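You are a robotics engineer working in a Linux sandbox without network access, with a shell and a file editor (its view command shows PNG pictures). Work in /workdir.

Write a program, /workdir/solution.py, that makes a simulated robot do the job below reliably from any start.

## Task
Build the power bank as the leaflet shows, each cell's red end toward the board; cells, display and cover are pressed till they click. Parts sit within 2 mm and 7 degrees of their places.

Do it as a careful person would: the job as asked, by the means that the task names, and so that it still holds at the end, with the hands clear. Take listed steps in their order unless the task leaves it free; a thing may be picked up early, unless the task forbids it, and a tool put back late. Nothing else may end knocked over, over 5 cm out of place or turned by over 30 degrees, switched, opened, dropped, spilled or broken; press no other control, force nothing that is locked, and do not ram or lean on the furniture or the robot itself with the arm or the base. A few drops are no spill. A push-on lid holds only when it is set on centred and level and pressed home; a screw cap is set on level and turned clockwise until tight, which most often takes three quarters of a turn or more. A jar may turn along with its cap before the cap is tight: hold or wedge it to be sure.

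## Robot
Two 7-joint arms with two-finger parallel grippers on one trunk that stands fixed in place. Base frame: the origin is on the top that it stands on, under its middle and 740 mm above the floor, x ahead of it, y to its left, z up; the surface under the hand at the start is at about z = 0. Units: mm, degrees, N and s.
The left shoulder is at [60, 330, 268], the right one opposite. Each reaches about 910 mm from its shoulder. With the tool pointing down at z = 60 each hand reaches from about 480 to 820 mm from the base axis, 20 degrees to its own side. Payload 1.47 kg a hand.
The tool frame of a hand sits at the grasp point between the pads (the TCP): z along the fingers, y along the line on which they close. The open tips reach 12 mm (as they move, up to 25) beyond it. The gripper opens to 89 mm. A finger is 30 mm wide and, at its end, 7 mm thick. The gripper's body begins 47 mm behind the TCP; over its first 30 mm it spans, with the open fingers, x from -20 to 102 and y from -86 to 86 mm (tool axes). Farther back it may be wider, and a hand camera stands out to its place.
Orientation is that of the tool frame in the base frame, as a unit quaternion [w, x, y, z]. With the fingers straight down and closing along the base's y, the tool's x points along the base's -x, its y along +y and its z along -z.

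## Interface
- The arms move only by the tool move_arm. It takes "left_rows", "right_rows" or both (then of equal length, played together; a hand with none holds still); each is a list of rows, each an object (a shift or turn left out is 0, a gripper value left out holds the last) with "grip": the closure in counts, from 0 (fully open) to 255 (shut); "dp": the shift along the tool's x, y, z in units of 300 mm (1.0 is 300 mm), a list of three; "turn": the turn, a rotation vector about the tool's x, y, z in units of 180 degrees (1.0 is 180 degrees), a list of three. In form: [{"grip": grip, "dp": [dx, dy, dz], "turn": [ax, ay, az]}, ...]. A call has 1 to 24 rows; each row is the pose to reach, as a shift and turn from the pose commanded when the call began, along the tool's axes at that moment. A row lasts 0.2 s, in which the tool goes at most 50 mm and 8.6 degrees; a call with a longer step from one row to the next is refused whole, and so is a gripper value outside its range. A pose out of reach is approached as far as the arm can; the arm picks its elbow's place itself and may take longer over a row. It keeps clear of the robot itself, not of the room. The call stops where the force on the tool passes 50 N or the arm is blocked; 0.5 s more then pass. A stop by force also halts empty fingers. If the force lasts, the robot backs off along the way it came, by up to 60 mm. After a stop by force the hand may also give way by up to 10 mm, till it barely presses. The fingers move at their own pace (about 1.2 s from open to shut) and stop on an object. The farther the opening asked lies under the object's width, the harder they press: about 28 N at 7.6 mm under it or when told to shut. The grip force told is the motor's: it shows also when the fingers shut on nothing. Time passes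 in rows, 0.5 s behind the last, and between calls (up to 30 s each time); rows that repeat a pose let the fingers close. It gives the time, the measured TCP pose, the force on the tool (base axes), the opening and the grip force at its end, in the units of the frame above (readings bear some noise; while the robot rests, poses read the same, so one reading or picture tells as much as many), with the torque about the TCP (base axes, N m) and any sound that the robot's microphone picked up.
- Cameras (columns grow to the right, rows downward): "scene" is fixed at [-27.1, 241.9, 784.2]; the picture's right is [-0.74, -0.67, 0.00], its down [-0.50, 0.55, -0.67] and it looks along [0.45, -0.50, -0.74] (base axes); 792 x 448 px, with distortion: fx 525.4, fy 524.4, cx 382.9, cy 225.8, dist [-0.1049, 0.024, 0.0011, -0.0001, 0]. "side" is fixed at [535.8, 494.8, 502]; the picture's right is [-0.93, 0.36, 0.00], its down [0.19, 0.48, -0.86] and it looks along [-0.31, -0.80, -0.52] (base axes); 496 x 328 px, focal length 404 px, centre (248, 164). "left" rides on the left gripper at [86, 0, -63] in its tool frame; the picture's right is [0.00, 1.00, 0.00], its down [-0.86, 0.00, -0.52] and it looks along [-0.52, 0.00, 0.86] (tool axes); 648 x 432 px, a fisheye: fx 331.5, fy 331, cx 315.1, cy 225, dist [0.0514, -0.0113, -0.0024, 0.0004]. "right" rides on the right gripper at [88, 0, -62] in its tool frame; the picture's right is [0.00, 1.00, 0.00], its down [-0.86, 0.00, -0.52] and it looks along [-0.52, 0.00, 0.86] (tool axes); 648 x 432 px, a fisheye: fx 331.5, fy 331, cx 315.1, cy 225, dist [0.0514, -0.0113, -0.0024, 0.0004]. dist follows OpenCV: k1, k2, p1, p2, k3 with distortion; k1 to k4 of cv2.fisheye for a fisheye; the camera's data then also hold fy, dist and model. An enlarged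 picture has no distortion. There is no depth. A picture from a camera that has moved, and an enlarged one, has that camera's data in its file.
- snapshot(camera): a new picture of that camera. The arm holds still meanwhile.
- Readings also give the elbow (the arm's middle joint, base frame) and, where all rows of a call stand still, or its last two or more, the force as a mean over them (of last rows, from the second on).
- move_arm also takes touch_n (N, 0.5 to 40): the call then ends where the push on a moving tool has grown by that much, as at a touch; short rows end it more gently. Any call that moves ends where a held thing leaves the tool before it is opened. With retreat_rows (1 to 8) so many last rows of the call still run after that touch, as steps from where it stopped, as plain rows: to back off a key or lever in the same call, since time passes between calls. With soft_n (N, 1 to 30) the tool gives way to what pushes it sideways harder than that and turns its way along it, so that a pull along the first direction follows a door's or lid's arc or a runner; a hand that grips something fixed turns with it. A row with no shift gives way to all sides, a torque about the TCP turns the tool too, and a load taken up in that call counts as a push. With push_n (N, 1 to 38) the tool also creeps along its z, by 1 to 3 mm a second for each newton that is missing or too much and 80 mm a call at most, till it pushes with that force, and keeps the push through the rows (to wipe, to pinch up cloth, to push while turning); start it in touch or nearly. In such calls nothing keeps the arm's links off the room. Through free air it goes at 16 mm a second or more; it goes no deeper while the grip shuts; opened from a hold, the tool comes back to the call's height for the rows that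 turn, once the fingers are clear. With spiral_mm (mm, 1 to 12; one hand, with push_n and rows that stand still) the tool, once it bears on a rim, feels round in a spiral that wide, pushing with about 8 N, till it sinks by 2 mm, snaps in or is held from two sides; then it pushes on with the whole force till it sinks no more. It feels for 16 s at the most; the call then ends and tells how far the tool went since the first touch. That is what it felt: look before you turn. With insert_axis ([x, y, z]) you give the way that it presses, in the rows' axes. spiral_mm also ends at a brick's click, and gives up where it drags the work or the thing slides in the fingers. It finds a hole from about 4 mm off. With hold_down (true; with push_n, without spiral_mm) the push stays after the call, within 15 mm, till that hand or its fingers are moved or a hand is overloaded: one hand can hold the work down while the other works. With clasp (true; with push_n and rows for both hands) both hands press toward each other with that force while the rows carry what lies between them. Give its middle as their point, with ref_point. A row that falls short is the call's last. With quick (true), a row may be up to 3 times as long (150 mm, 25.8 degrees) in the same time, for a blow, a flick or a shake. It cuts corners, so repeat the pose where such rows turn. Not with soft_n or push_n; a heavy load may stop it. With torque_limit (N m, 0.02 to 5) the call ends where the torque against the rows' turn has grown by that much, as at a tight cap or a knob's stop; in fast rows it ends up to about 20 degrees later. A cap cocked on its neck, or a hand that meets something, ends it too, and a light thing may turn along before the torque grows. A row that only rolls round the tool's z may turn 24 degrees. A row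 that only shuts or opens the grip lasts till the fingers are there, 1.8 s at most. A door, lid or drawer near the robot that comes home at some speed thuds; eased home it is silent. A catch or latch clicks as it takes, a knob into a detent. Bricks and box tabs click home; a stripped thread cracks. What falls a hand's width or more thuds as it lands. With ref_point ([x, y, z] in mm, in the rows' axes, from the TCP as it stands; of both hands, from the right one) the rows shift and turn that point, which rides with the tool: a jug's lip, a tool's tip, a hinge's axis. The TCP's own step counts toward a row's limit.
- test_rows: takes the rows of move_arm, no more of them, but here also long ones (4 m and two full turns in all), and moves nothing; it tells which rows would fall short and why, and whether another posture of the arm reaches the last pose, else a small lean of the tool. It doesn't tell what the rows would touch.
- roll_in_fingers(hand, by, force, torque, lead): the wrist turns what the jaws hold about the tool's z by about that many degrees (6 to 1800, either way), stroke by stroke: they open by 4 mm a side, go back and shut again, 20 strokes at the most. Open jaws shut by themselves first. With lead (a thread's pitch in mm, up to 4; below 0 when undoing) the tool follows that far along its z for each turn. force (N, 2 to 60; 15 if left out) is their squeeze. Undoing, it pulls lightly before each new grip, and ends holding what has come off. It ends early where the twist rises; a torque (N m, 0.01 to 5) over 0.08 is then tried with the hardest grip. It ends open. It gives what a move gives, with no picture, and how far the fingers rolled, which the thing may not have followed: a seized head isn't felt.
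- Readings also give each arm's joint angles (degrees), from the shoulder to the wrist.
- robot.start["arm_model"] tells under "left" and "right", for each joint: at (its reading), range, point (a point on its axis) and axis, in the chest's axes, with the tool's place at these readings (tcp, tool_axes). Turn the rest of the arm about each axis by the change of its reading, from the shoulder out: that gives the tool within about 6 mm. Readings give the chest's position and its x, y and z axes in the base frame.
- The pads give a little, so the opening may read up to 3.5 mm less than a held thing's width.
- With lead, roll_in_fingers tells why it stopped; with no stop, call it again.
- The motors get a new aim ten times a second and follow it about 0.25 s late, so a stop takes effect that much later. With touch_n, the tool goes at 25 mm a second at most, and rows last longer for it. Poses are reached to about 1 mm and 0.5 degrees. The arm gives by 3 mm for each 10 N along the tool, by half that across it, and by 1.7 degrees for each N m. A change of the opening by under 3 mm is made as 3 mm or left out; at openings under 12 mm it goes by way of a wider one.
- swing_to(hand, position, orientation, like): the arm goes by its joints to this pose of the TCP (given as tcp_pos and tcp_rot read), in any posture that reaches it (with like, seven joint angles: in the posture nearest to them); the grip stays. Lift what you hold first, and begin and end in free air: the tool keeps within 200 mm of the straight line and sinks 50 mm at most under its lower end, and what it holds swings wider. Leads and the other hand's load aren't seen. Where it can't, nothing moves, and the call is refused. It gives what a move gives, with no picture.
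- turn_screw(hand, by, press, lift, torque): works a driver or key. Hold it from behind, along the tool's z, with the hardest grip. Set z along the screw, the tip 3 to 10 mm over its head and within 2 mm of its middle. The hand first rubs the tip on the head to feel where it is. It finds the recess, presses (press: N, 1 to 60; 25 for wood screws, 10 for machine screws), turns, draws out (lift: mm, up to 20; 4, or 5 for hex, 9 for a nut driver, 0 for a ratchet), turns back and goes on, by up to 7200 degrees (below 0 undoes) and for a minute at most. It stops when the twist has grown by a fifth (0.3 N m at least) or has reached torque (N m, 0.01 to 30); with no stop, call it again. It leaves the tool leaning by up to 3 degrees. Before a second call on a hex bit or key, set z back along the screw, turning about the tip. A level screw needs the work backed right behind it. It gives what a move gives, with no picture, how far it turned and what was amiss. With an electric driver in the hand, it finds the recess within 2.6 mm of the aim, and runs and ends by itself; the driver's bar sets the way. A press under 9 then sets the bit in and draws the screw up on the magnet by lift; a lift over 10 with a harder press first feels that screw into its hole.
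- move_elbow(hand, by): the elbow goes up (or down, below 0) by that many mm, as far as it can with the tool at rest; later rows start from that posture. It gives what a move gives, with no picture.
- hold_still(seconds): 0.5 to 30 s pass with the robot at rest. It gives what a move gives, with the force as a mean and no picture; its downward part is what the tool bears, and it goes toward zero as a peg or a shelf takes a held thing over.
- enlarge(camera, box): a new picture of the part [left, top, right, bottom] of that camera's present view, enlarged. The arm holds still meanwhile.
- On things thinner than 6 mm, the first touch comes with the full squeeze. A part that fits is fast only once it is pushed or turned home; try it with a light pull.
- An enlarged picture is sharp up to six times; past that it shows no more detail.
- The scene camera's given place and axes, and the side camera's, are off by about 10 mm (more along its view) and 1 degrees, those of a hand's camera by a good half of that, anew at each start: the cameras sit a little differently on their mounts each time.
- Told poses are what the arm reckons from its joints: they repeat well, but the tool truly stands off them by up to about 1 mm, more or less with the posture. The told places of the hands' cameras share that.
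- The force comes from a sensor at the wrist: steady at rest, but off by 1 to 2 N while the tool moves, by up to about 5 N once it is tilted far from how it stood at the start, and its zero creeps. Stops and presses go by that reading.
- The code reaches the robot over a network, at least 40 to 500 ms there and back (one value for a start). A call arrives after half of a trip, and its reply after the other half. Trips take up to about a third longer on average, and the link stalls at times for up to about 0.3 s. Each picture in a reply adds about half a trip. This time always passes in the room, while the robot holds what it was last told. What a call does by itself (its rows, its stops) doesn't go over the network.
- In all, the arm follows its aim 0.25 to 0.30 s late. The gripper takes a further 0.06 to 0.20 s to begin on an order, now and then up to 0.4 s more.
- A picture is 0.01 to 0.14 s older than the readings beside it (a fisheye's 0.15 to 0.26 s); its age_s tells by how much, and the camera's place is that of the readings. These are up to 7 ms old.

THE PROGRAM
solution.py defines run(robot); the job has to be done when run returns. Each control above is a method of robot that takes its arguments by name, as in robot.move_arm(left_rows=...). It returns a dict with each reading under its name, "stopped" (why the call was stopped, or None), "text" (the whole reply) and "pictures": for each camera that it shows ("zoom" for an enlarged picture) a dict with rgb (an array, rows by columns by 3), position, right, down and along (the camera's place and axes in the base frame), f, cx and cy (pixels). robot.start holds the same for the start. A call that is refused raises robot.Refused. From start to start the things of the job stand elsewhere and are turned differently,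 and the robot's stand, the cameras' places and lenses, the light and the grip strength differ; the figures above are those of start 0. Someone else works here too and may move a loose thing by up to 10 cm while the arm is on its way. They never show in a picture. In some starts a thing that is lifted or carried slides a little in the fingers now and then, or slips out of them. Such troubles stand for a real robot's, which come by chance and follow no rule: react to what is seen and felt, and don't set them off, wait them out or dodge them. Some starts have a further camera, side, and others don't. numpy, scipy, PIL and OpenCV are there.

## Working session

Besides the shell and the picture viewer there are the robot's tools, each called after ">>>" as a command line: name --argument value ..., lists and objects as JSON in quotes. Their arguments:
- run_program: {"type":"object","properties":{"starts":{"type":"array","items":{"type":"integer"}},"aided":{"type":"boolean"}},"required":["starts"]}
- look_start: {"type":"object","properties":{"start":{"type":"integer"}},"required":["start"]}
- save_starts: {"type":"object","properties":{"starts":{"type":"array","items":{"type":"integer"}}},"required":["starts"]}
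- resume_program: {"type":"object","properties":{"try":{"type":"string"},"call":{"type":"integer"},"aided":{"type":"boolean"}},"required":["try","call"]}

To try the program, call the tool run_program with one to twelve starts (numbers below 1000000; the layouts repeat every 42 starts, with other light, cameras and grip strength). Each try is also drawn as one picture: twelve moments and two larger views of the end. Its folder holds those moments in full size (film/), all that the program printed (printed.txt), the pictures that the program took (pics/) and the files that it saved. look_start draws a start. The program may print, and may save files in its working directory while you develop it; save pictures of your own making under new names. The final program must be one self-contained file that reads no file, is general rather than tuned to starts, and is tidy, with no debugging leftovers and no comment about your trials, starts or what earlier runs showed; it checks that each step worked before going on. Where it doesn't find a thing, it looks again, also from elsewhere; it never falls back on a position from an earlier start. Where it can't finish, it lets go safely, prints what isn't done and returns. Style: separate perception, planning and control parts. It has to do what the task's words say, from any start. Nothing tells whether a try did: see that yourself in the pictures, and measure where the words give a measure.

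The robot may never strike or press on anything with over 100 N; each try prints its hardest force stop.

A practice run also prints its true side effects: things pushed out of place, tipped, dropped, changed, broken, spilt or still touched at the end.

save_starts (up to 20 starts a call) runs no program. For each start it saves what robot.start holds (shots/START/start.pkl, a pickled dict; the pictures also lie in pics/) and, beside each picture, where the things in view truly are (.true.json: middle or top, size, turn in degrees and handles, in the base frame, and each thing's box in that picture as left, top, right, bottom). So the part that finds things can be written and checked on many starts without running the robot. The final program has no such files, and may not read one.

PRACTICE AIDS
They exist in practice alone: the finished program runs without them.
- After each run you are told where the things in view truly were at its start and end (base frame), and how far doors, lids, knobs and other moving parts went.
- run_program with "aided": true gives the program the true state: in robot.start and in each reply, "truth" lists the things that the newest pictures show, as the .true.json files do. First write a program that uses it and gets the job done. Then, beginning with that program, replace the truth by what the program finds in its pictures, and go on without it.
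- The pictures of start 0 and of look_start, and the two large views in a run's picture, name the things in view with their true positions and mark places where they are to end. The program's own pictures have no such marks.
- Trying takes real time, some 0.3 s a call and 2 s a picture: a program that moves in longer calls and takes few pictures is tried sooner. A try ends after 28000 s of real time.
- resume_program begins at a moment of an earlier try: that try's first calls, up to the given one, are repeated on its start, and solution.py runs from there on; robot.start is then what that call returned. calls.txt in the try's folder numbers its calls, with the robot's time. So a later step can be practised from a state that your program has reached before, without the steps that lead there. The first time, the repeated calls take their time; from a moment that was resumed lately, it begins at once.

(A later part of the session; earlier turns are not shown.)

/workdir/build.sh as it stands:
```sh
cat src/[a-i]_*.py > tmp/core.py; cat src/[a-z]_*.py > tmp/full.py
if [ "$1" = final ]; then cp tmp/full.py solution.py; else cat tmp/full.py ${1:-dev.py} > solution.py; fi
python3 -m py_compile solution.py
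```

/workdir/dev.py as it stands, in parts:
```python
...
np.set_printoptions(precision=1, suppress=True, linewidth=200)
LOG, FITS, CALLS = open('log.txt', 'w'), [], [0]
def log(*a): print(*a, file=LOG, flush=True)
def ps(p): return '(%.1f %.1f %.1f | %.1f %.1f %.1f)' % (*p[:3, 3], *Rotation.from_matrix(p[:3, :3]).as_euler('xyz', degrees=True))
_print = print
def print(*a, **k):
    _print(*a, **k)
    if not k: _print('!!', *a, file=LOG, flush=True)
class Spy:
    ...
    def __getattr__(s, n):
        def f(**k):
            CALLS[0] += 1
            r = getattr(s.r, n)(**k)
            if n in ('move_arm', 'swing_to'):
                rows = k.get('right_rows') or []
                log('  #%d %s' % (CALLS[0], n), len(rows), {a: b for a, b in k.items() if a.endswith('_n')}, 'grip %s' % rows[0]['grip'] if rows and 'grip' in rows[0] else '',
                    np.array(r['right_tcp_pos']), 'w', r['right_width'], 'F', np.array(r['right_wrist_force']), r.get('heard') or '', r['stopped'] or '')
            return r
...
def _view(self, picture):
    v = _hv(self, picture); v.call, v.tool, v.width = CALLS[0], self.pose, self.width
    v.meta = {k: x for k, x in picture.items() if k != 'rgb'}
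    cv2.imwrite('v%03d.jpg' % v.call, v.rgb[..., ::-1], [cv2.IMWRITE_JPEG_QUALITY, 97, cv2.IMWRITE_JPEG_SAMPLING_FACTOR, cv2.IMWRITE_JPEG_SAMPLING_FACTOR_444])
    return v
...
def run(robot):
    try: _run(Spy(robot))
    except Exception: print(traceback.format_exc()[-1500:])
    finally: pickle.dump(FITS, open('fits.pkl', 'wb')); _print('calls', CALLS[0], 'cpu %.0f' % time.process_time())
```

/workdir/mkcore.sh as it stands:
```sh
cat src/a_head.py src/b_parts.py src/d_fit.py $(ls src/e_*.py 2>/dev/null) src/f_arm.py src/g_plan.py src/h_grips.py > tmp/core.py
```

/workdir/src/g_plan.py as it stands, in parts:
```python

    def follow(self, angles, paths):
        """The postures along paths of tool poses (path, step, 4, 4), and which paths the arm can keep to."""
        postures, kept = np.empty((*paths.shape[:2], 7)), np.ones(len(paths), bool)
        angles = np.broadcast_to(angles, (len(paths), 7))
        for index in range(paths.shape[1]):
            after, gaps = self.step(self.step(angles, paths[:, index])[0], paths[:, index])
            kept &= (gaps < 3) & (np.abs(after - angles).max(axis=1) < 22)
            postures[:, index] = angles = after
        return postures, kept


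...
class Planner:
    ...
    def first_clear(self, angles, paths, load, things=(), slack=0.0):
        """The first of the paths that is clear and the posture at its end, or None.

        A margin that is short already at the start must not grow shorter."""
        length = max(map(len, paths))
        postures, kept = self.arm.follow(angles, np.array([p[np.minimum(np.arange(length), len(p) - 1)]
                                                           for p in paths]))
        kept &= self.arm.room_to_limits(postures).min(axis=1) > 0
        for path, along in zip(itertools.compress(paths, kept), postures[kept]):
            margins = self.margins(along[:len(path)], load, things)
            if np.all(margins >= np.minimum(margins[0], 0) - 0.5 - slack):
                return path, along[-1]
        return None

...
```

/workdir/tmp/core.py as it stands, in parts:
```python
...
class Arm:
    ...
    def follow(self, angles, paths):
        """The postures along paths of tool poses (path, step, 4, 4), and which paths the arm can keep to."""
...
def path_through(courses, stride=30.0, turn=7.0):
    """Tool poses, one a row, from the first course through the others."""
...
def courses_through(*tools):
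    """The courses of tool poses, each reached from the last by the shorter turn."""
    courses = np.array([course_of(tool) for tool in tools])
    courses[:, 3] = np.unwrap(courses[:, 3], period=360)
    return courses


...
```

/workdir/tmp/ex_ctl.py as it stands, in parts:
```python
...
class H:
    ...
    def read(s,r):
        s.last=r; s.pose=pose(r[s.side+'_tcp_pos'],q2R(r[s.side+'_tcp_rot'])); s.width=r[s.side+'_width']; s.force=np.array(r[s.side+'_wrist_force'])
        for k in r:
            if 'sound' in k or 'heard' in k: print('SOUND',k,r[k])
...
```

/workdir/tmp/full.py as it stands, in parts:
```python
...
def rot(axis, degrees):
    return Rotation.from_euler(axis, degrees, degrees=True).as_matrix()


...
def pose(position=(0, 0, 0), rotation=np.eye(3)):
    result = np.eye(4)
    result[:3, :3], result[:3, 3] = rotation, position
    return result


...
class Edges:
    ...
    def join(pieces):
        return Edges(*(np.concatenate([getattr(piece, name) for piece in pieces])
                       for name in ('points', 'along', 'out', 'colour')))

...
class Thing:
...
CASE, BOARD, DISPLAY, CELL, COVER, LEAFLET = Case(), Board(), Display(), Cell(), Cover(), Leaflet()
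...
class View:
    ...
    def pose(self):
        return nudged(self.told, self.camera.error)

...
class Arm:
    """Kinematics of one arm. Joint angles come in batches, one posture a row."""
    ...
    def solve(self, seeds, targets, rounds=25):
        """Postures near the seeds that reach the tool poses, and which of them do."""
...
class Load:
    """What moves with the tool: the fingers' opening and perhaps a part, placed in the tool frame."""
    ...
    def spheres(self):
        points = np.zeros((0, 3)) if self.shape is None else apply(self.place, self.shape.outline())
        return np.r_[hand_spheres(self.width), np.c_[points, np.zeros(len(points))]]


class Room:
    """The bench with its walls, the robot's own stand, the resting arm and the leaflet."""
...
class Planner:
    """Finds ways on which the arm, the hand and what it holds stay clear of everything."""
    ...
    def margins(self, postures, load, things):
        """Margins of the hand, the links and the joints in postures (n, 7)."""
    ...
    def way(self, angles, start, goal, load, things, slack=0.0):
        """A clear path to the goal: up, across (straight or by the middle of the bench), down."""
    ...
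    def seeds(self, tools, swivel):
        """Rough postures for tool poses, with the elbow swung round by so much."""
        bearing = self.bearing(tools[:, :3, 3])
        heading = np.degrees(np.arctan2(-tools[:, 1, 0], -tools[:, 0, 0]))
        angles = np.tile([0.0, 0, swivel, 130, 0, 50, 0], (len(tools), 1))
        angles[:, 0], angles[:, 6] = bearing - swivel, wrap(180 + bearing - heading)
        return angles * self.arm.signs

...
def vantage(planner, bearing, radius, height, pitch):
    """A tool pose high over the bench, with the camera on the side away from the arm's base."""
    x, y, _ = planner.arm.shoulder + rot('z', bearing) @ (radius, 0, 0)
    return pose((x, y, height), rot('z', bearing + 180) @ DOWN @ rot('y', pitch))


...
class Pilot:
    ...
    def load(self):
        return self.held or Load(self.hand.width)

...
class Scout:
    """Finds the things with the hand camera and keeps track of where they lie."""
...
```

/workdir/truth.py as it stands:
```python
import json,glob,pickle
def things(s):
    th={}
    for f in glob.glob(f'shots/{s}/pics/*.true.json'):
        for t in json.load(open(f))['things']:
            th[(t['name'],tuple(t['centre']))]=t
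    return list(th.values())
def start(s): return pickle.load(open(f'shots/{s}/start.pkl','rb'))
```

```bash
cd /workdir && python3 - <<'EOF'
s=open('dev.py').read()
s=s.replace("CALLS = open('log.txt', 'w'), [], [0]","CALLS = open('log.txt', 'w'), [], [0, -1]")
s=s.replace("            CALLS[0] += 1\n","            CALLS[0] += 1; CALLS[1] += n in ('snapshot', 'enlarge')\n")
s=s.replace("v.call, v.tool, v.width = CALLS[0],","v.call, v.tool, v.width = CALLS[1],")
import re
s=re.sub(r"    cv2.imwrite\('v%03d.*\n","    if v.model: log('  snapshot p%d' % v.call, ps(self.pose))\n",s)
s=s.replace("fit#%s","fit p%s").replace("_print('calls', CALLS[0],","_print('calls', CALLS[0], 'pictures', CALLS[1] + 1,")
open('dev.py','w').write(s)
EOF
sh build.sh
```

```text
(no output)
```

>>> run_program --starts '[23]'

```text
start 23: the program ran to its end; ended at 101 s after 51 calls; force stops 0; side effects: none; picture: runs/019_start23/film.png
truly, at the start (base frame, mm): power bank case middle [362.0, -138.0, 10.0], turned -90.0 degrees; charger board middle [288.0, 98.0, 14.0], turned -106.0 degrees; purple cell middle [182.0, -104.0, 9.0], turned -38.0 degrees; purple cell middle [255.0, -258.0, 9.0], turned 15.0 degrees; purple cell middle [264.0, -171.0, 9.0], turned -94.0 degrees; purple cell middle [436.0, -391.0, 11.0], turned -151.0 degrees; charge display middle [359.0, 78.0, 14.0], turned -106.0 degrees; power bank cover middle [454.0, -138.0, 10.0], turned -90.0 degrees; small parts mat middle [321.0, 88.0, 5.0], turned -106.0 degrees; cell mat middle [384.0, -332.0, 4.0], turned -97.0 degrees; scrap tray middle [399.0, 213.0, 11.0], turned -90.0 degrees; power bank leaflet middle [631.0, -91.0, 133.0], turned -93.0 degrees; black work mat middle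 [404.0, -138.0, 2.0], turned -90.0 degrees; phone cover middle [369.0, 398.0, 29.0], turned -90.0 degrees
truly, at the end (base frame, mm): power bank case middle [362.0, -138.0, 10.0], turned -90.0 degrees; charger board middle [288.0, 98.0, 14.0], turned -106.0 degrees; purple cell middle [182.0, -104.0, 9.0], turned -38.0 degrees; purple cell middle [255.0, -258.0, 9.0], turned 15.0 degrees; purple cell middle [264.0, -171.0, 9.0], turned -94.0 degrees; purple cell middle [436.0, -391.0, 11.0], turned -151.0 degrees; charge display middle [359.0, 78.0, 14.0], turned -106.0 degrees; power bank cover middle [454.0, -138.0, 10.0], turned -90.0 degrees; black work mat middle [404.0, -138.0, 2.0], turned -90.0 degrees; small parts mat middle [321.0, 88.0, 5.0], turned -106.0 degrees; power bank leaflet middle [631.0, -91.0, 133.0], turned -93.0 degrees; scrap tray middle [399.0, 213.0, 11.0], turned -90.0 degrees; cell mat middle [384.0, -332.0, 4.0], turned -97.0 degrees; phone cover middle [369.0, 398.0, 29.0], turned -90.0 degrees; blue battery middle [429.0, 590.0, 14.0], turned -90.0 degrees; green parts mat middle [389.0, 590.0, 5.0], turned -90.0 degrees
board: there is no clear way
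board: there is no clear way
board: there is no clear way
board: there is no clear way
board: there is no clear way
board: there is no clear way
board: there is no clear way
board: there is no clear way
board: there is no clear way
board: there is no clear way
Not built in: board, display, cell, cell, cell, cell, cover
calls 51 pictures 13 cpu 12
```

```bash
cd /workdir; head -70 runs/019_start23/log.txt
```

```text
  #3 move_arm 0 {}  [ 409.7 -325.2  323.9] w 88.8 F [-0.1  0.1  0. ]  
  #4 move_arm 24 {}  [ 330.  -154.1  306. ] w 88.8 F [ 0.3 -0.4 -0.2]  
  #5 move_arm 9 {}  [301.4 -88.9 300.5] w 88.8 F [ 0.1 -0.6 -0.2]  
> sweep
  snapshot p2 (301.4 -88.9 300.5 | -179.7 0.1 44.9)
  fit p3 scan case span 8 q 0.93 n 665 (364.3 -132.6 4.0 | -0.0 0.3 -89.7) d [ 0.7  2.4  2.5 -0.   0.3 -0. ]
< sweep 1.1s leaflet 0.00 None
  #8 move_arm 9 {}  [ 399.1 -330.3  300.5] w 88.8 F [ 0.1 -0.4  0.1]  
> sweep
  snapshot p4 (399.1 -330.3 300.5 | 179.9 -0.0 -0.1)
< sweep 0.7s leaflet 0.00 None
  #10 move_arm 6 {}  [ 399.8 -330.   320.8] w 88.8 F [-0.5 -0.7  0.4]  
> sweep
  snapshot p5 (399.8 -330.0 320.8 | 180.0 -40.2 0.0)
< sweep 0.7s leaflet 0.48 (634.8 -78.0 0.0 | 0.0 0.0 -92.1)
  #12 move_arm 24 {}  [ 330.1 -149.3  320.2] w 88.8 F [ 0.1 -1.2  0.1]  
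  #13 move_arm 9 {}  [379.9 -86.9 103.9] w 88.8 F [ 1.3 -1.4  0. ]  
  fit p6 calibrate case span 16 q 0.96 n 698 (361.5 -140.1 5.8 | -0.3 -0.0 -89.7) d [ 7.5 -2.8  1.8 -0.2 -0.3  0.1]
  #15 move_arm 9 {}  [ 376.9 -170.3  107.4] w 88.8 F [-0.4  0.  -0.5]  
  fit p7 calibrate case span 16 q 0.89 n 638 (363.7 -140.8 2.4 | 0.1 -0.1 -89.8) d [ 8.2 -0.6 -1.6  0.1 -0.4 -0.1]
  #17 move_arm 17 {}  [335.9 -49.6 101. ] w 88.8 F [ 0.  -0.8 -0.1]  
  #18 swing_to 0 {}  [335.  -50.3  99.7] w 88.8 F [-0.5 -0.6 -0.2]  
  #19 move_arm 13 {}  [ 326.8 -102.8  104.6] w 88.8 F [ 0.3 -0.9  0.2]  
  fit p8 calibrate case span 16 q 0.97 n 698 (364.7 -137.4 6.1 | 0.2 -0.1 -89.7) d [ 4.8  0.3  2.1  0.2 -0.3  0.1]
  #21 move_arm 12 {}  [ 375.6 -124.5  113.7] w 88.8 F [-0.1 -0.8  0. ]  
  fit p9 calibrate case span 16 q 0.98 n 586 (364.7 -133.4 3.4 | 0.1 0.2 -89.7) d [ 0.7  0.4 -0.7  0.1 -0.1  0. ]
  #23 move_arm 12 {}  [ 374.  -179.2  103.3] w 88.8 F [-0.3 -0.1 -0.5]  
  fit p10 calibrate case span 16 q 0.97 n 739 (359.8 -133.8 6.8 | -0.2 0.1 -89.8) d [ 1.2 -4.5  2.8 -0.2 -0.1 -0. ]
  #25 move_arm 12 {}  [ 412.1 -139.5  104.3] w 88.8 F [ 0.5 -0.2 -0.4]  
  fit p11 calibrate case span 16 q 0.97 n 698 (357.9 -137.0 5.8 | -0.3 0.1 -89.8) d [ 4.3 -6.4  1.8 -0.3 -0.1 -0. ]
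  #27 move_arm 19 {}  [334.7 -49.9 100.4] w 88.8 F [-0.3 -0.3 -0.5]  
  #28 swing_to 0 {}  [334.9 -50.  100.4] w 88.8 F [ 0.2 -0.6 -0.2]  
  #29 move_arm 19 {}  [ 323.9 -128.3  107.5] w 88.8 F [-0.6 -0.5  0.2]  
  fit p12 calibrate case span 16 q 0.97 n 543 (357.3 -137.1 2.4 | 0.3 -0.0 -89.8) d [ 4.5 -7.  -1.6  0.3 -0.3 -0.1]
calibrated 7 [0.88, 2.93, 2.82, -0.15, 0.03, 0.12] (361.5 -136.6 2.9 | -0.1 0.0 -89.9) residual 0.87
  #31 move_arm 19 {}  [334.9 -49.9  99.1] w 88.8 F [ 0.1 -0.8 -0.3]  
  #32 swing_to 0 {}  [335.1 -50.1  99.9] w 88.8 F [-0.1 -0.7 -0.2]  
!! board: there is no clear way
  #33 move_arm 1 {}  [335.  -50.2  99.7] w 88.8 F [-0.2 -0.6 -0.1]  
  #34 swing_to 0 {}  [335.  -50.2  99.7] w 88.8 F [-0.2 -0.6  0. ]  
!! board: there is no clear way
  #35 move_arm 1 {}  [335.  -50.1  99.7] w 88.8 F [-0.1 -0.7 -0.1]  
  #36 swing_to 0 {}  [335.  -50.1  99.7] w 88.8 F [-0.2 -0.6 -0.1]  
!! board: there is no clear way
  #37 move_arm 1 {}  [335.  -50.1  99.7] w 88.8 F [-0.2 -0.4 -0.1]  
  #38 swing_to 0 {}  [335.  -50.1  99.7] w 88.8 F [-0.1 -0.5 -0.1]  
!! board: there is no clear way
  #39 move_arm 1 {}  [335.  -50.1  99.6] w 88.8 F [-0.2 -0.5 -0.1]  
  #40 swing_to 0 {}  [335.  -50.1  99.6] w 88.8 F [-0.2 -0.7 -0.1]  
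!! board: there is no clear way
  #41 move_arm 1 {}  [335.1 -49.9 100.8] w 88.8 F [-0.3 -0.5  0.2]  
  #42 swing_to 0 {}  [334.9 -49.8  99.4] w 88.8 F [-0.5 -0.6  0.2]  
!! board: there is no clear way
  #43 move_arm 1 {}  [335.2 -49.9 101. ] w 88.8 F [-0.4 -0.6  0.1]  
  #44 swing_to 0 {}  [334.9 -50.   99.4] w 88.8 F [-0.1 -0.9  0.4]  
!! board: there is no clear way
  #45 move_arm 1 {}  [334.8 -49.7 100.5] w 88.8 F [ 0.2 -1.  -0.3]  
  #46 swing_to 0 {}  [334.8 -49.8 100.4] w 88.8 F [ 0.2 -0.9 -0.4]  
!! board: there is no clear way
  #47 move_arm 1 {}  [335.  -50.   99.3] w 88.8 F [ 0.4 -0.6  0.1]  
  #48 swing_to 0 {}  [335.  -50.   99.3] w 88.8 F [ 0.4 -0.7  0. ]  
!! board: there is no clear way
  #49 move_arm 1 {}  [335.2 -49.9 100.5] w 88.8 F [ 0.2 -0.3  0. ]  
  #50 swing_to 0 {}  [335.1 -49.9 100.3] w 88.8 F [ 0.2 -0.1  0. ]  
!! board: there is no clear way
  #51 move_arm 4 {}  [334.6 -50.4 200.5] w 88.8 F [ 0.2 -0.9 -0.5]  
!! Not built in: board, display, cell, cell, cell, cell, cover
```

```bash
cd /workdir && cat > tmp/plantest.py <<'EOF'
import sys,time; sys.path.insert(0,'.'); sys.path.insert(0,'tmp')
from full import *
from truth import things as tth, start
np.set_printoptions(precision=1,suppress=True,linewidth=200)
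def tp(t):
    c=np.array(t['centre']); 
    if 'cell' not in t['name']: c[2]=t['foot_top_z'][0]
    else: c[2]=max(c[2],9.2)
    return pose(c,rot('z',t['yaw']))
SH={'purple cell':CELL,'power bank case':CASE,'power bank cover':COVER,'charger board':BOARD,'charge display':DISPLAY,'power bank leaflet':LEAFLET}
def setup(s):
    d=start(s); arm=Arm(d,'right'); room=Room(arm.shoulder,Arm(d,'left').shoulder); T={}
    for t in tth(s):
        if t['name'] in SH:
            p=tp(t)
            if t['name'] in('power bank case','power bank cover'): p[2,3]=t['centre'][2]-6.8
            T.setdefault(SH[t['name']].name,[]).append(Thing(SH[t['name']],p))
    room.leaflet=T['leaflet'][0]
    return d,Planner(arm,room),T
def worst(P,q,load,things=()):
    m=P.margins(np.atleast_2d(q),load,things); nh=len(load.spheres()); nw=int((P.owners>0).sum()); no=nh+int((P.owners>=5).sum())
    i,j=np.unravel_index(m.argmin(),m.shape)
    n='hand%s'%load.spheres()[j] if j<nh else 'wall link%d'%P.owners[P.owners>0][j-nh] if j<nh+nw else 'own%d'%(j-nh-nw) if j<nh+nw+no else 'joint%d'%(j-nh-nw-no+1)
    return '%.1f@%d %s'%(m.min(),i,n)
EOF
cat > tmp/t1.py <<'EOF'
from plantest import *
d,P,T=setup(23); L=Load(88.8)
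for q in P.hub_postures: print(q, worst(P,q,L))
for lf in (None,T['leaflet'][0]):
  P.room.leaflet=lf
  for v in Scout.VANTAGES:
    g=vantage(P,*v); o=[]
    for sw,q in zip(P.SWIVELS,P.hub_postures):
        a,ok=P.arm.solve(P.seeds(g[None],sw),g[None]); f=P.way(q,P.hub,g,L,())
        o.append('%s %s %s'%(ok[0],worst(P,a,L),f and len(f[0])))
    print(v,' | '.join(o))
EOF
OMP_NUM_THREADS=1 python3 tmp/t1.py
```

```text
[ 30.5  -2.6  15.1 143.3   1.1  39.2  -0.8] 33.7@0 joint4
[ 65.5  -2.7 -20.1 143.3  -1.4  39.2   1.1] 33.7@0 joint4
[ -4.6  -3.9  50.3 143.2   4.7  39.3  -3.5] 33.8@0 joint4
[100.8  -4.4 -55.4 143.2  -5.7  39.4   4.3] 33.8@0 joint4
[-36.  -15.8  82.  142.4  23.6  42.4 -17.7] 34.6@0 joint4
(45, 340, 300, 0) True 7.9@0 wall link3 8 | True -46.9@0 wall link3 None | True 47.2@0 joint4 None | True -78.4@0 wall link3 None | True 47.5@0 joint4 None
(25, 340, 320, 45) True -29.6@0 wall link3 None | True -121.1@0 wall link3 None | True 12.9@0 joint4 None | True -176.7@0 wall link3 None | True 13.7@0 joint4 None
(0, 340, 300, 0) True 46.2@0 joint4 13 | True -29.4@0 wall link3 None | True 47.2@0 joint4 None | True -111.6@0 wall link3 None | True 47.5@0 joint4 None
(50, 380, 320, 35) True -56.8@0 wall link3 None | True -114.8@0 wall link3 None | True 16.7@0 wall link3 None | True -139.9@0 wall link3 None | True 26.6@0 joint4 None
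(0, 340, 320, 40) True 14.6@0 joint4 None | True -42.5@0 wall link3 None | True 16.9@0 joint4 None | True -122.0@0 wall link3 None | True 17.6@0 joint4 None
(70, 330, 280, 0) True -10.5@0 wall link3 None | True -29.3@0 wall link3 None | True 33.0@0 wall link3 None | True -23.9@0 wall link2 None | True 43.0@0 joint4 None
(-15, 280, 280, 0) True 7.2@0 hand[  0.   71.9 -65.3  18. ] 18 | True -16.0@0 wall link3 None | True 7.2@0 hand[  0.   71.9 -65.3  18. ] None | True -102.2@0 wall link3 None | True 7.2@0 hand[  0.   71.9 -65.3  18. ] None
(45, 340, 300, 0) True 7.9@0 wall link3 8 | True -46.9@0 wall link3 None | True 47.2@0 joint4 None | True -78.4@0 wall link3 None | True 47.5@0 joint4 None
(25, 340, 320, 45) True -29.6@0 wall link3 None | True -121.1@0 wall link3 None | True 12.9@0 joint4 None | True -176.7@0 wall link3 None | True 13.7@0 joint4 None
(0, 340, 300, 0) True 46.2@0 joint4 13 | True -29.4@0 wall link3 None | True 47.2@0 joint4 None | True -111.6@0 wall link3 None | True 47.5@0 joint4 None
(50, 380, 320, 35) True -56.8@0 wall link3 None | True -114.8@0 wall link3 None | True 16.7@0 wall link3 None | True -139.9@0 wall link3 None | True 26.6@0 joint4 None
(0, 340, 320, 40) True 14.6@0 joint4 None | True -42.5@0 wall link3 None | True 16.9@0 joint4 None | True -122.0@0 wall link3 None | True 17.6@0 joint4 None
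(70, 330, 280, 0) True -10.5@0 wall link3 None | True -29.3@0 wall link3 None | True 33.0@0 wall link3 None | True -23.9@0 wall link2 None | True 43.0@0 joint4 None
(-15, 280, 280, 0) True 7.2@0 hand[  0.   71.9 -65.3  18. ] 18 | True -16.0@0 wall link3 None | True 7.2@0 hand[  0.   71.9 -65.3  18. ] None | True -102.2@0 wall link3 None | True 7.2@0 hand[  0.   71.9 -65.3  18. ] None
```

```bash
cd /workdir && cat > tmp/t1.py <<'EOF'
from plantest import *
d,P,T=setup(23); L=Load(88.8)
for v in Scout.VANTAGES[:2]:
  g=vantage(P,*v)
  for q in P.hub_postures[0::2]:
    path=path_through(courses_through(P.hub,g)); Q,k=P.arm.follow(q,path[None]); print(v,k,worst(P,Q[0],L)); print(Q[0][::2])
EOF
OMP_NUM_THREADS=1 python3 tmp/t1.py
```

```text
(45, 340, 300, 0) [ True] 2.6@7 wall link3
[[ 30.5  -2.6  15.1 143.3   1.1  39.2  -0.8]
 [ 30.7 -12.5  14.5 142.3   4.1  49.9  -3.2]
 [ 30.9 -20.4  13.3 139.2   5.3  60.8  -4.5]
 [ 30.9 -25.9  12.  134.1   5.5  71.4  -5.1]]
(45, 340, 300, 0) [False] 33.8@0 joint4
[[ -4.6  -3.9  50.3 143.2   4.7  39.3  -3.5]
 [ -2.3 -17.6  46.5 141.9  16.3  51.6 -12.8]
 [  0.1 -26.7  40.8 138.6  19.1  63.6 -16.3]
 [  1.1 -32.3  35.9 133.4  19.   74.6 -17.8]]
(45, 340, 300, 0) [False] 34.6@0 joint4
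[[-36.  -15.8  82.  142.4  23.6  42.4 -17.7]
 [-18.8 -25.7  61.6 141.   27.7  55.2 -21.9]
 [-13.8 -33.7  51.8 137.8  28.2  67.4 -24.1]
 [-11.7 -38.5  44.7 132.7  26.5  78.1 -25. ]]
(25, 340, 320, 45) [ True] -65.4@9 wall link3
[[ 30.5  -2.6  15.1 143.3   1.1  39.2  -0.8]
 [ 29.4 -18.   13.6 151.9   1.9  36.2   0.3]
 [ 28.3 -33.   11.3 158.5   2.5  34.6   0.6]
 [ 26.8 -47.    8.  163.3   2.6  33.7   0.2]
 [ 24.7 -58.8   3.9 166.2   2.7  32.6  -1. ]]
(25, 340, 320, 45) [False] 11.4@9 joint4
[[ -4.6  -3.9  50.3 143.2   4.7  39.3  -3.5]
 [ -0.4 -23.8  44.2 151.1  21.7  38.6 -14.4]
 [  4.6 -38.8  35.8 157.3  28.2  38.6 -18.3]
 [  6.9 -51.5  28.4 161.8  30.9  38.4 -20.2]
 [  7.  -61.8  21.3 164.7  32.3  37.5 -22.1]]
(25, 340, 320, 45) [False] 12.6@9 joint4
[[-36.  -15.8  82.  142.4  23.6  42.4 -17.7]
 [-12.7 -30.1  56.3 150.1  33.5  42.4 -23.2]
 [ -5.3 -43.9  44.9 156.2  39.2  43.1 -26.5]
 [ -2.  -55.6  36.  160.7  41.7  43.2 -28.2]
 [ -1.3 -64.8  27.8 163.6  43.1  42.4 -30. ]]
```

```bash
cd /workdir && python3 - <<'EOF'
p='src/f_arm.py'; s=open(p).read()
s=s.replace("def follow(self, angles, paths):","def follow(self, angles, paths, slack=0.0):")
s=s.replace("kept &= (gaps < 3) & (np.abs(after - angles).max(axis=1) < 22)","kept &= (gaps < 7 + slack) & (np.abs(after - angles).max(axis=1) < 22 + slack)")
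open(p,'w').write(s)
p='src/g_plan.py'; s=open(p).read()
s=s.replace('''        postures, kept = self.arm.follow(angles, np.array([p[np.minimum(np.arange(length), len(p) - 1)]
                                                           for p in paths]))
''','''        padded = np.array([path[np.minimum(np.arange(length), len(path) - 1)] for path in paths])
        postures, kept = self.arm.follow(angles, padded, slack)
''')
open(p,'w').write(s)
s=open('dev.py').read()
s=s.replace("r.get('heard') or '', r['stopped'] or '')","r.get('heard') or '', r['stopped'] or '', np.round(r['right_joint angles']).astype(int) if len(rows) > 8 or n == 'swing_to' else '', k.get('like', '') and np.round(k['like']))")
open('dev.py','w').write(s)
EOF
sh build.sh; cat > tmp/t1.py <<'EOF'
from plantest import *
d,P,T=setup(23); L=Load(88.8)
for v in Scout.VANTAGES:
    g=vantage(P,*v); print(v,[(lambda f:f and len(f[0]))(P.way(q,P.hub,g,L,())) for q in P.hub_postures])
EOF
OMP_NUM_THREADS=1 python3 tmp/t1.py
```

```text
Traceback (most recent call last):
  File "/workdir/tmp/t1.py", line 4, in <module>
    g=vantage(P,*v); print(v,[(lambda f:f and len(f[0]))(P.way(q,P.hub,g,L,())) for q in P.hub_postures])
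                                                         ~~~~~^^^^^^^^^^^^^^^^
  File "/workdir/tmp/full.py", line 1000, in way
    found = self.first_clear(angles, paths, load, things, slack)
  File "/workdir/tmp/full.py", line 968, in first_clear
    postures, kept = self.arm.follow(angles, padded, slack)
                     ~~~~~~~~~~~~~~~^^^^^^^^^^^^^^^^^^^^^^^
TypeError: Arm.follow() takes 3 positional arguments but 4 were given
```

>>> run_program --starts '[23]'

```text
start 23: the program ran to its end; ended at 6 s after 3 calls; force stops 0; side effects: none; picture: runs/020_start23/film.png
truly, at the start (base frame, mm): power bank case middle [362.0, -138.0, 10.0], turned -90.0 degrees; charger board middle [288.0, 98.0, 14.0], turned -106.0 degrees; purple cell middle [182.0, -104.0, 9.0], turned -38.0 degrees; purple cell middle [255.0, -258.0, 9.0], turned 15.0 degrees; purple cell middle [264.0, -171.0, 9.0], turned -94.0 degrees; purple cell middle [436.0, -391.0, 11.0], turned -151.0 degrees; charge display middle [359.0, 78.0, 14.0], turned -106.0 degrees; power bank cover middle [454.0, -138.0, 10.0], turned -90.0 degrees; small parts mat middle [321.0, 88.0, 5.0], turned -106.0 degrees; cell mat middle [384.0, -332.0, 4.0], turned -97.0 degrees; scrap tray middle [399.0, 213.0, 11.0], turned -90.0 degrees; power bank leaflet middle [631.0, -91.0, 133.0], turned -93.0 degrees; black work mat middle [404.0, -138.0, 2.0], turned -90.0 degrees; phone cover middle [369.0, 398.0, 29.0], turned -90.0 degrees
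truly, at the end (base frame, mm): power bank case middle [362.0, -138.0, 10.0], turned -90.0 degrees; charger board middle [288.0, 98.0, 14.0], turned -106.0 degrees; purple cell middle [182.0, -104.0, 9.0], turned -38.0 degrees; purple cell middle [255.0, -258.0, 9.0], turned 15.0 degrees; purple cell middle [264.0, -171.0, 9.0], turned -94.0 degrees; purple cell middle [436.0, -391.0, 11.0], turned -151.0 degrees; charge display middle [359.0, 78.0, 14.0], turned -106.0 degrees; power bank cover middle [454.0, -138.0, 10.0], turned -90.0 degrees; cell mat middle [384.0, -332.0, 4.0], turned -97.0 degrees; black work mat middle [404.0, -138.0, 2.0], turned -90.0 degrees; phone cover middle [369.0, 398.0, 29.0], turned -90.0 degrees; power bank leaflet middle [631.0, -91.0, 133.0], turned -93.0 degrees; blue battery middle [429.0, 590.0, 14.0], turned -90.0 degrees; green parts mat middle [389.0, 590.0, 5.0], turned -90.0 degrees; orange phone leaflet middle [633.0, 398.0, 133.0], turned -90.0 degrees
guments but 4 were given

During handling of the above exception, another exception occurred:

Traceback (most recent call last):
  File "solution.py", line 1876, in run
    try: _run(Spy(robot))
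         ~~~~^^^^^^^^^^^^
  File "solution.py", line 1814, in run
    builder.finish()
    ~~~~~~~~~~~~~~^^
  File "solution.py", line 1647, in finish
    self.pilot.go_to_any([raised(self.planner.hub, 100), self.planner.hub], self.scout.things())
    ~~~~~~~~~~~~~~~~~~~~^^^^^^^^^^^^^^^^^^^^^^^^^^^^^^^^^^^^^^^^^^^^^^^^^^^^^^^^^^^^^^^^^^^^^^^^
  File "solution.py", line 1361, in go_to_any
    found = self.planner.first_possible(self.here, choices)
  File "solution.py", line 1056, in first_possible
    if begin.swing != stay and self.rehearse(begin.angles, begin.tool, moves) is not None:
                               ~~~~~~~~~~~~~^^^^^^^^^^^^^^^^^^^^^^^^^^^^^^^^^
  File "solution.py", line 1022, in rehearse
    found = self.path_for(angles, start, move)
  File "solution.py", line 1016, in path_for
    return self.way(angles, start, move.goal, move.load, move.things, slack)
           ~~~~~~~~^^^^^^^^^^^^^^^^^^^^^^^^^^^^^^^^^^^^^^^^^^^^^^^^^^^^^^^^^
  File "solution.py", line 1000, in way
    found = self.first_clear(angles, paths, load, things, slack)
  File "solution.py", line 968, in first_clear
    postures, kept = self.arm.follow(angles, padded, slack)
                     ~~~~~~~~~~~~~~~^^^^^^^^^^^^^^^^^^^^^^^
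TypeError: Arm.follow() takes 3 positional arguments but 4 were given

calls 3 pictures 2 cpu 1
```

```bash
cd /workdir && cat > ed.py <<'EOF'
import glob
def sub(old,new,files=None):
    """replace a unique piece of text in whichever source file has it"""
    hits=[(f,open(f).read()) for f in (files or sorted(glob.glob('/workdir/src/*.py'))+['/workdir/dev.py'])]
    hits=[(f,s) for f,s in hits if old in s]
    assert len(hits)==1 and hits[0][1].count(old)==1,('no unique match',[(f,s.count(old)) for f,s in hits],old[:80])
    f,s=hits[0]; open(f,'w').write(s.replace(old,new))
def block(begin,end,new):
    """replace from 'begin' up to (not including) 'end' (None: to the end of the file)"""
    hits=[(f,open(f).read()) for f in sorted(glob.glob('/workdir/src/*.py'))]
    hits=[(f,s) for f,s in hits if begin in s]
    assert len(hits)==1 and hits[0][1].count(begin)==1,('no unique match',begin)
    f,s=hits[0]; a=s.index(begin); b=len(s) if end is None else s.index(end,a+1); open(f,'w').write(s[:a]+new+s[b:])
EOF
wc -l src/*; python3 - <<'EOF'
from ed import *
sub("def follow(self, angles, paths):","def follow(self, angles, paths, slack=0.0):")
sub("kept &= (gaps < 3) & (np.abs(after - angles).max(axis=1) < 22)","kept &= (gaps < 7 + slack) & (np.abs(after - angles).max(axis=1) < 22 + slack)")
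EOF
sh build.sh; OMP_NUM_THREADS=1 python3 tmp/t1.py; wc -l tmp/full.py; grep -n "^class \|^def " tmp/full.py | awk -F: '{print $2}' | sort | uniq -d
```

```text
  116 src/a_head.py
  281 src/b_parts.py
  214 src/d_fit.py
  103 src/e_find.py
   64 src/f_arm.py
  280 src/g_plan.py
  169 src/h_grips.py
  182 src/i_hand.py
  407 src/j_task.py
 1816 total
(45, 340, 300, 0) [8, None, 12, None, None]
(25, 340, 320, 45) [None, None, 10, None, None]
(0, 340, 300, 0) [13, None, 13, None, None]
(50, 380, 320, 35) [None, None, 9, None, None]
(0, 340, 320, 40) [None, None, 14, None, None]
(70, 330, 280, 0) [None, None, 10, None, 31]
(-15, 280, 280, 0) [18, None, 15, None, None]
1816 tmp/full.py
```

>>> run_program --starts '[23]'

```text
start 23: the program ran to its end; ended at 327 s after 214 calls; force stops 0; side effects: none; picture: runs/021_start23/film.png
truly, at the start (base frame, mm): power bank case middle [362.0, -138.0, 10.0], turned -90.0 degrees; charger board middle [288.0, 98.0, 14.0], turned -106.0 degrees; purple cell middle [182.0, -104.0, 9.0], turned -38.0 degrees; purple cell middle [255.0, -258.0, 9.0], turned 15.0 degrees; purple cell middle [264.0, -171.0, 9.0], turned -94.0 degrees; purple cell middle [436.0, -391.0, 11.0], turned -151.0 degrees; charge display middle [359.0, 78.0, 14.0], turned -106.0 degrees; power bank cover middle [454.0, -138.0, 10.0], turned -90.0 degrees; small parts mat middle [321.0, 88.0, 5.0], turned -106.0 degrees; cell mat middle [384.0, -332.0, 4.0], turned -97.0 degrees; scrap tray middle [399.0, 213.0, 11.0], turned -90.0 degrees; power bank leaflet middle [631.0, -91.0, 133.0], turned -93.0 degrees; black work mat middle [404.0, -138.0, 2.0], turned -90.0 degrees; phone cover middle [369.0, 398.0, 29.0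], turned -90.0 degrees
truly, at the end (base frame, mm): power bank case middle [363.0, -137.0, 9.0], turned -90.0 degrees; charger board middle [364.0, -66.0, 14.0], turned -90.0 degrees; purple cell middle [352.0, -187.0, 14.0], turned -90.0 degrees; purple cell middle [374.0, -116.0, 14.0], turned -89.0 degrees; purple cell middle [352.0, -116.0, 14.0], turned -90.0 degrees; purple cell middle [374.0, -187.0, 14.0], turned -91.0 degrees; charge display middle [364.0, -70.0, 19.0], turned -90.0 degrees; power bank cover middle [363.0, -137.0, 20.0], turned -90.0 degrees; black work mat middle [404.0, -138.0, 2.0], turned -90.0 degrees; small parts mat middle [321.0, 88.0, 5.0], turned -106.0 degrees; power bank leaflet middle [631.0, -91.0, 133.0], turned -93.0 degrees; scrap tray middle [399.0, 213.0, 11.0], turned -90.0 degrees; cell mat middle [384.0, -332.0, 4.0], turned -97.0 degrees; phone cover middle [369.0, 398.0, 29.0], turned -90.0 degrees; blue battery middle [429.0, 590.0, 14.0], turned -90.0 degrees; green parts mat middle [389.0, 590.0, 5.0], turned -90.0 degrees
cell: the cell does not sit in the fingers as it should
The power bank is built.
calls 214 pictures 74 cpu 20
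```

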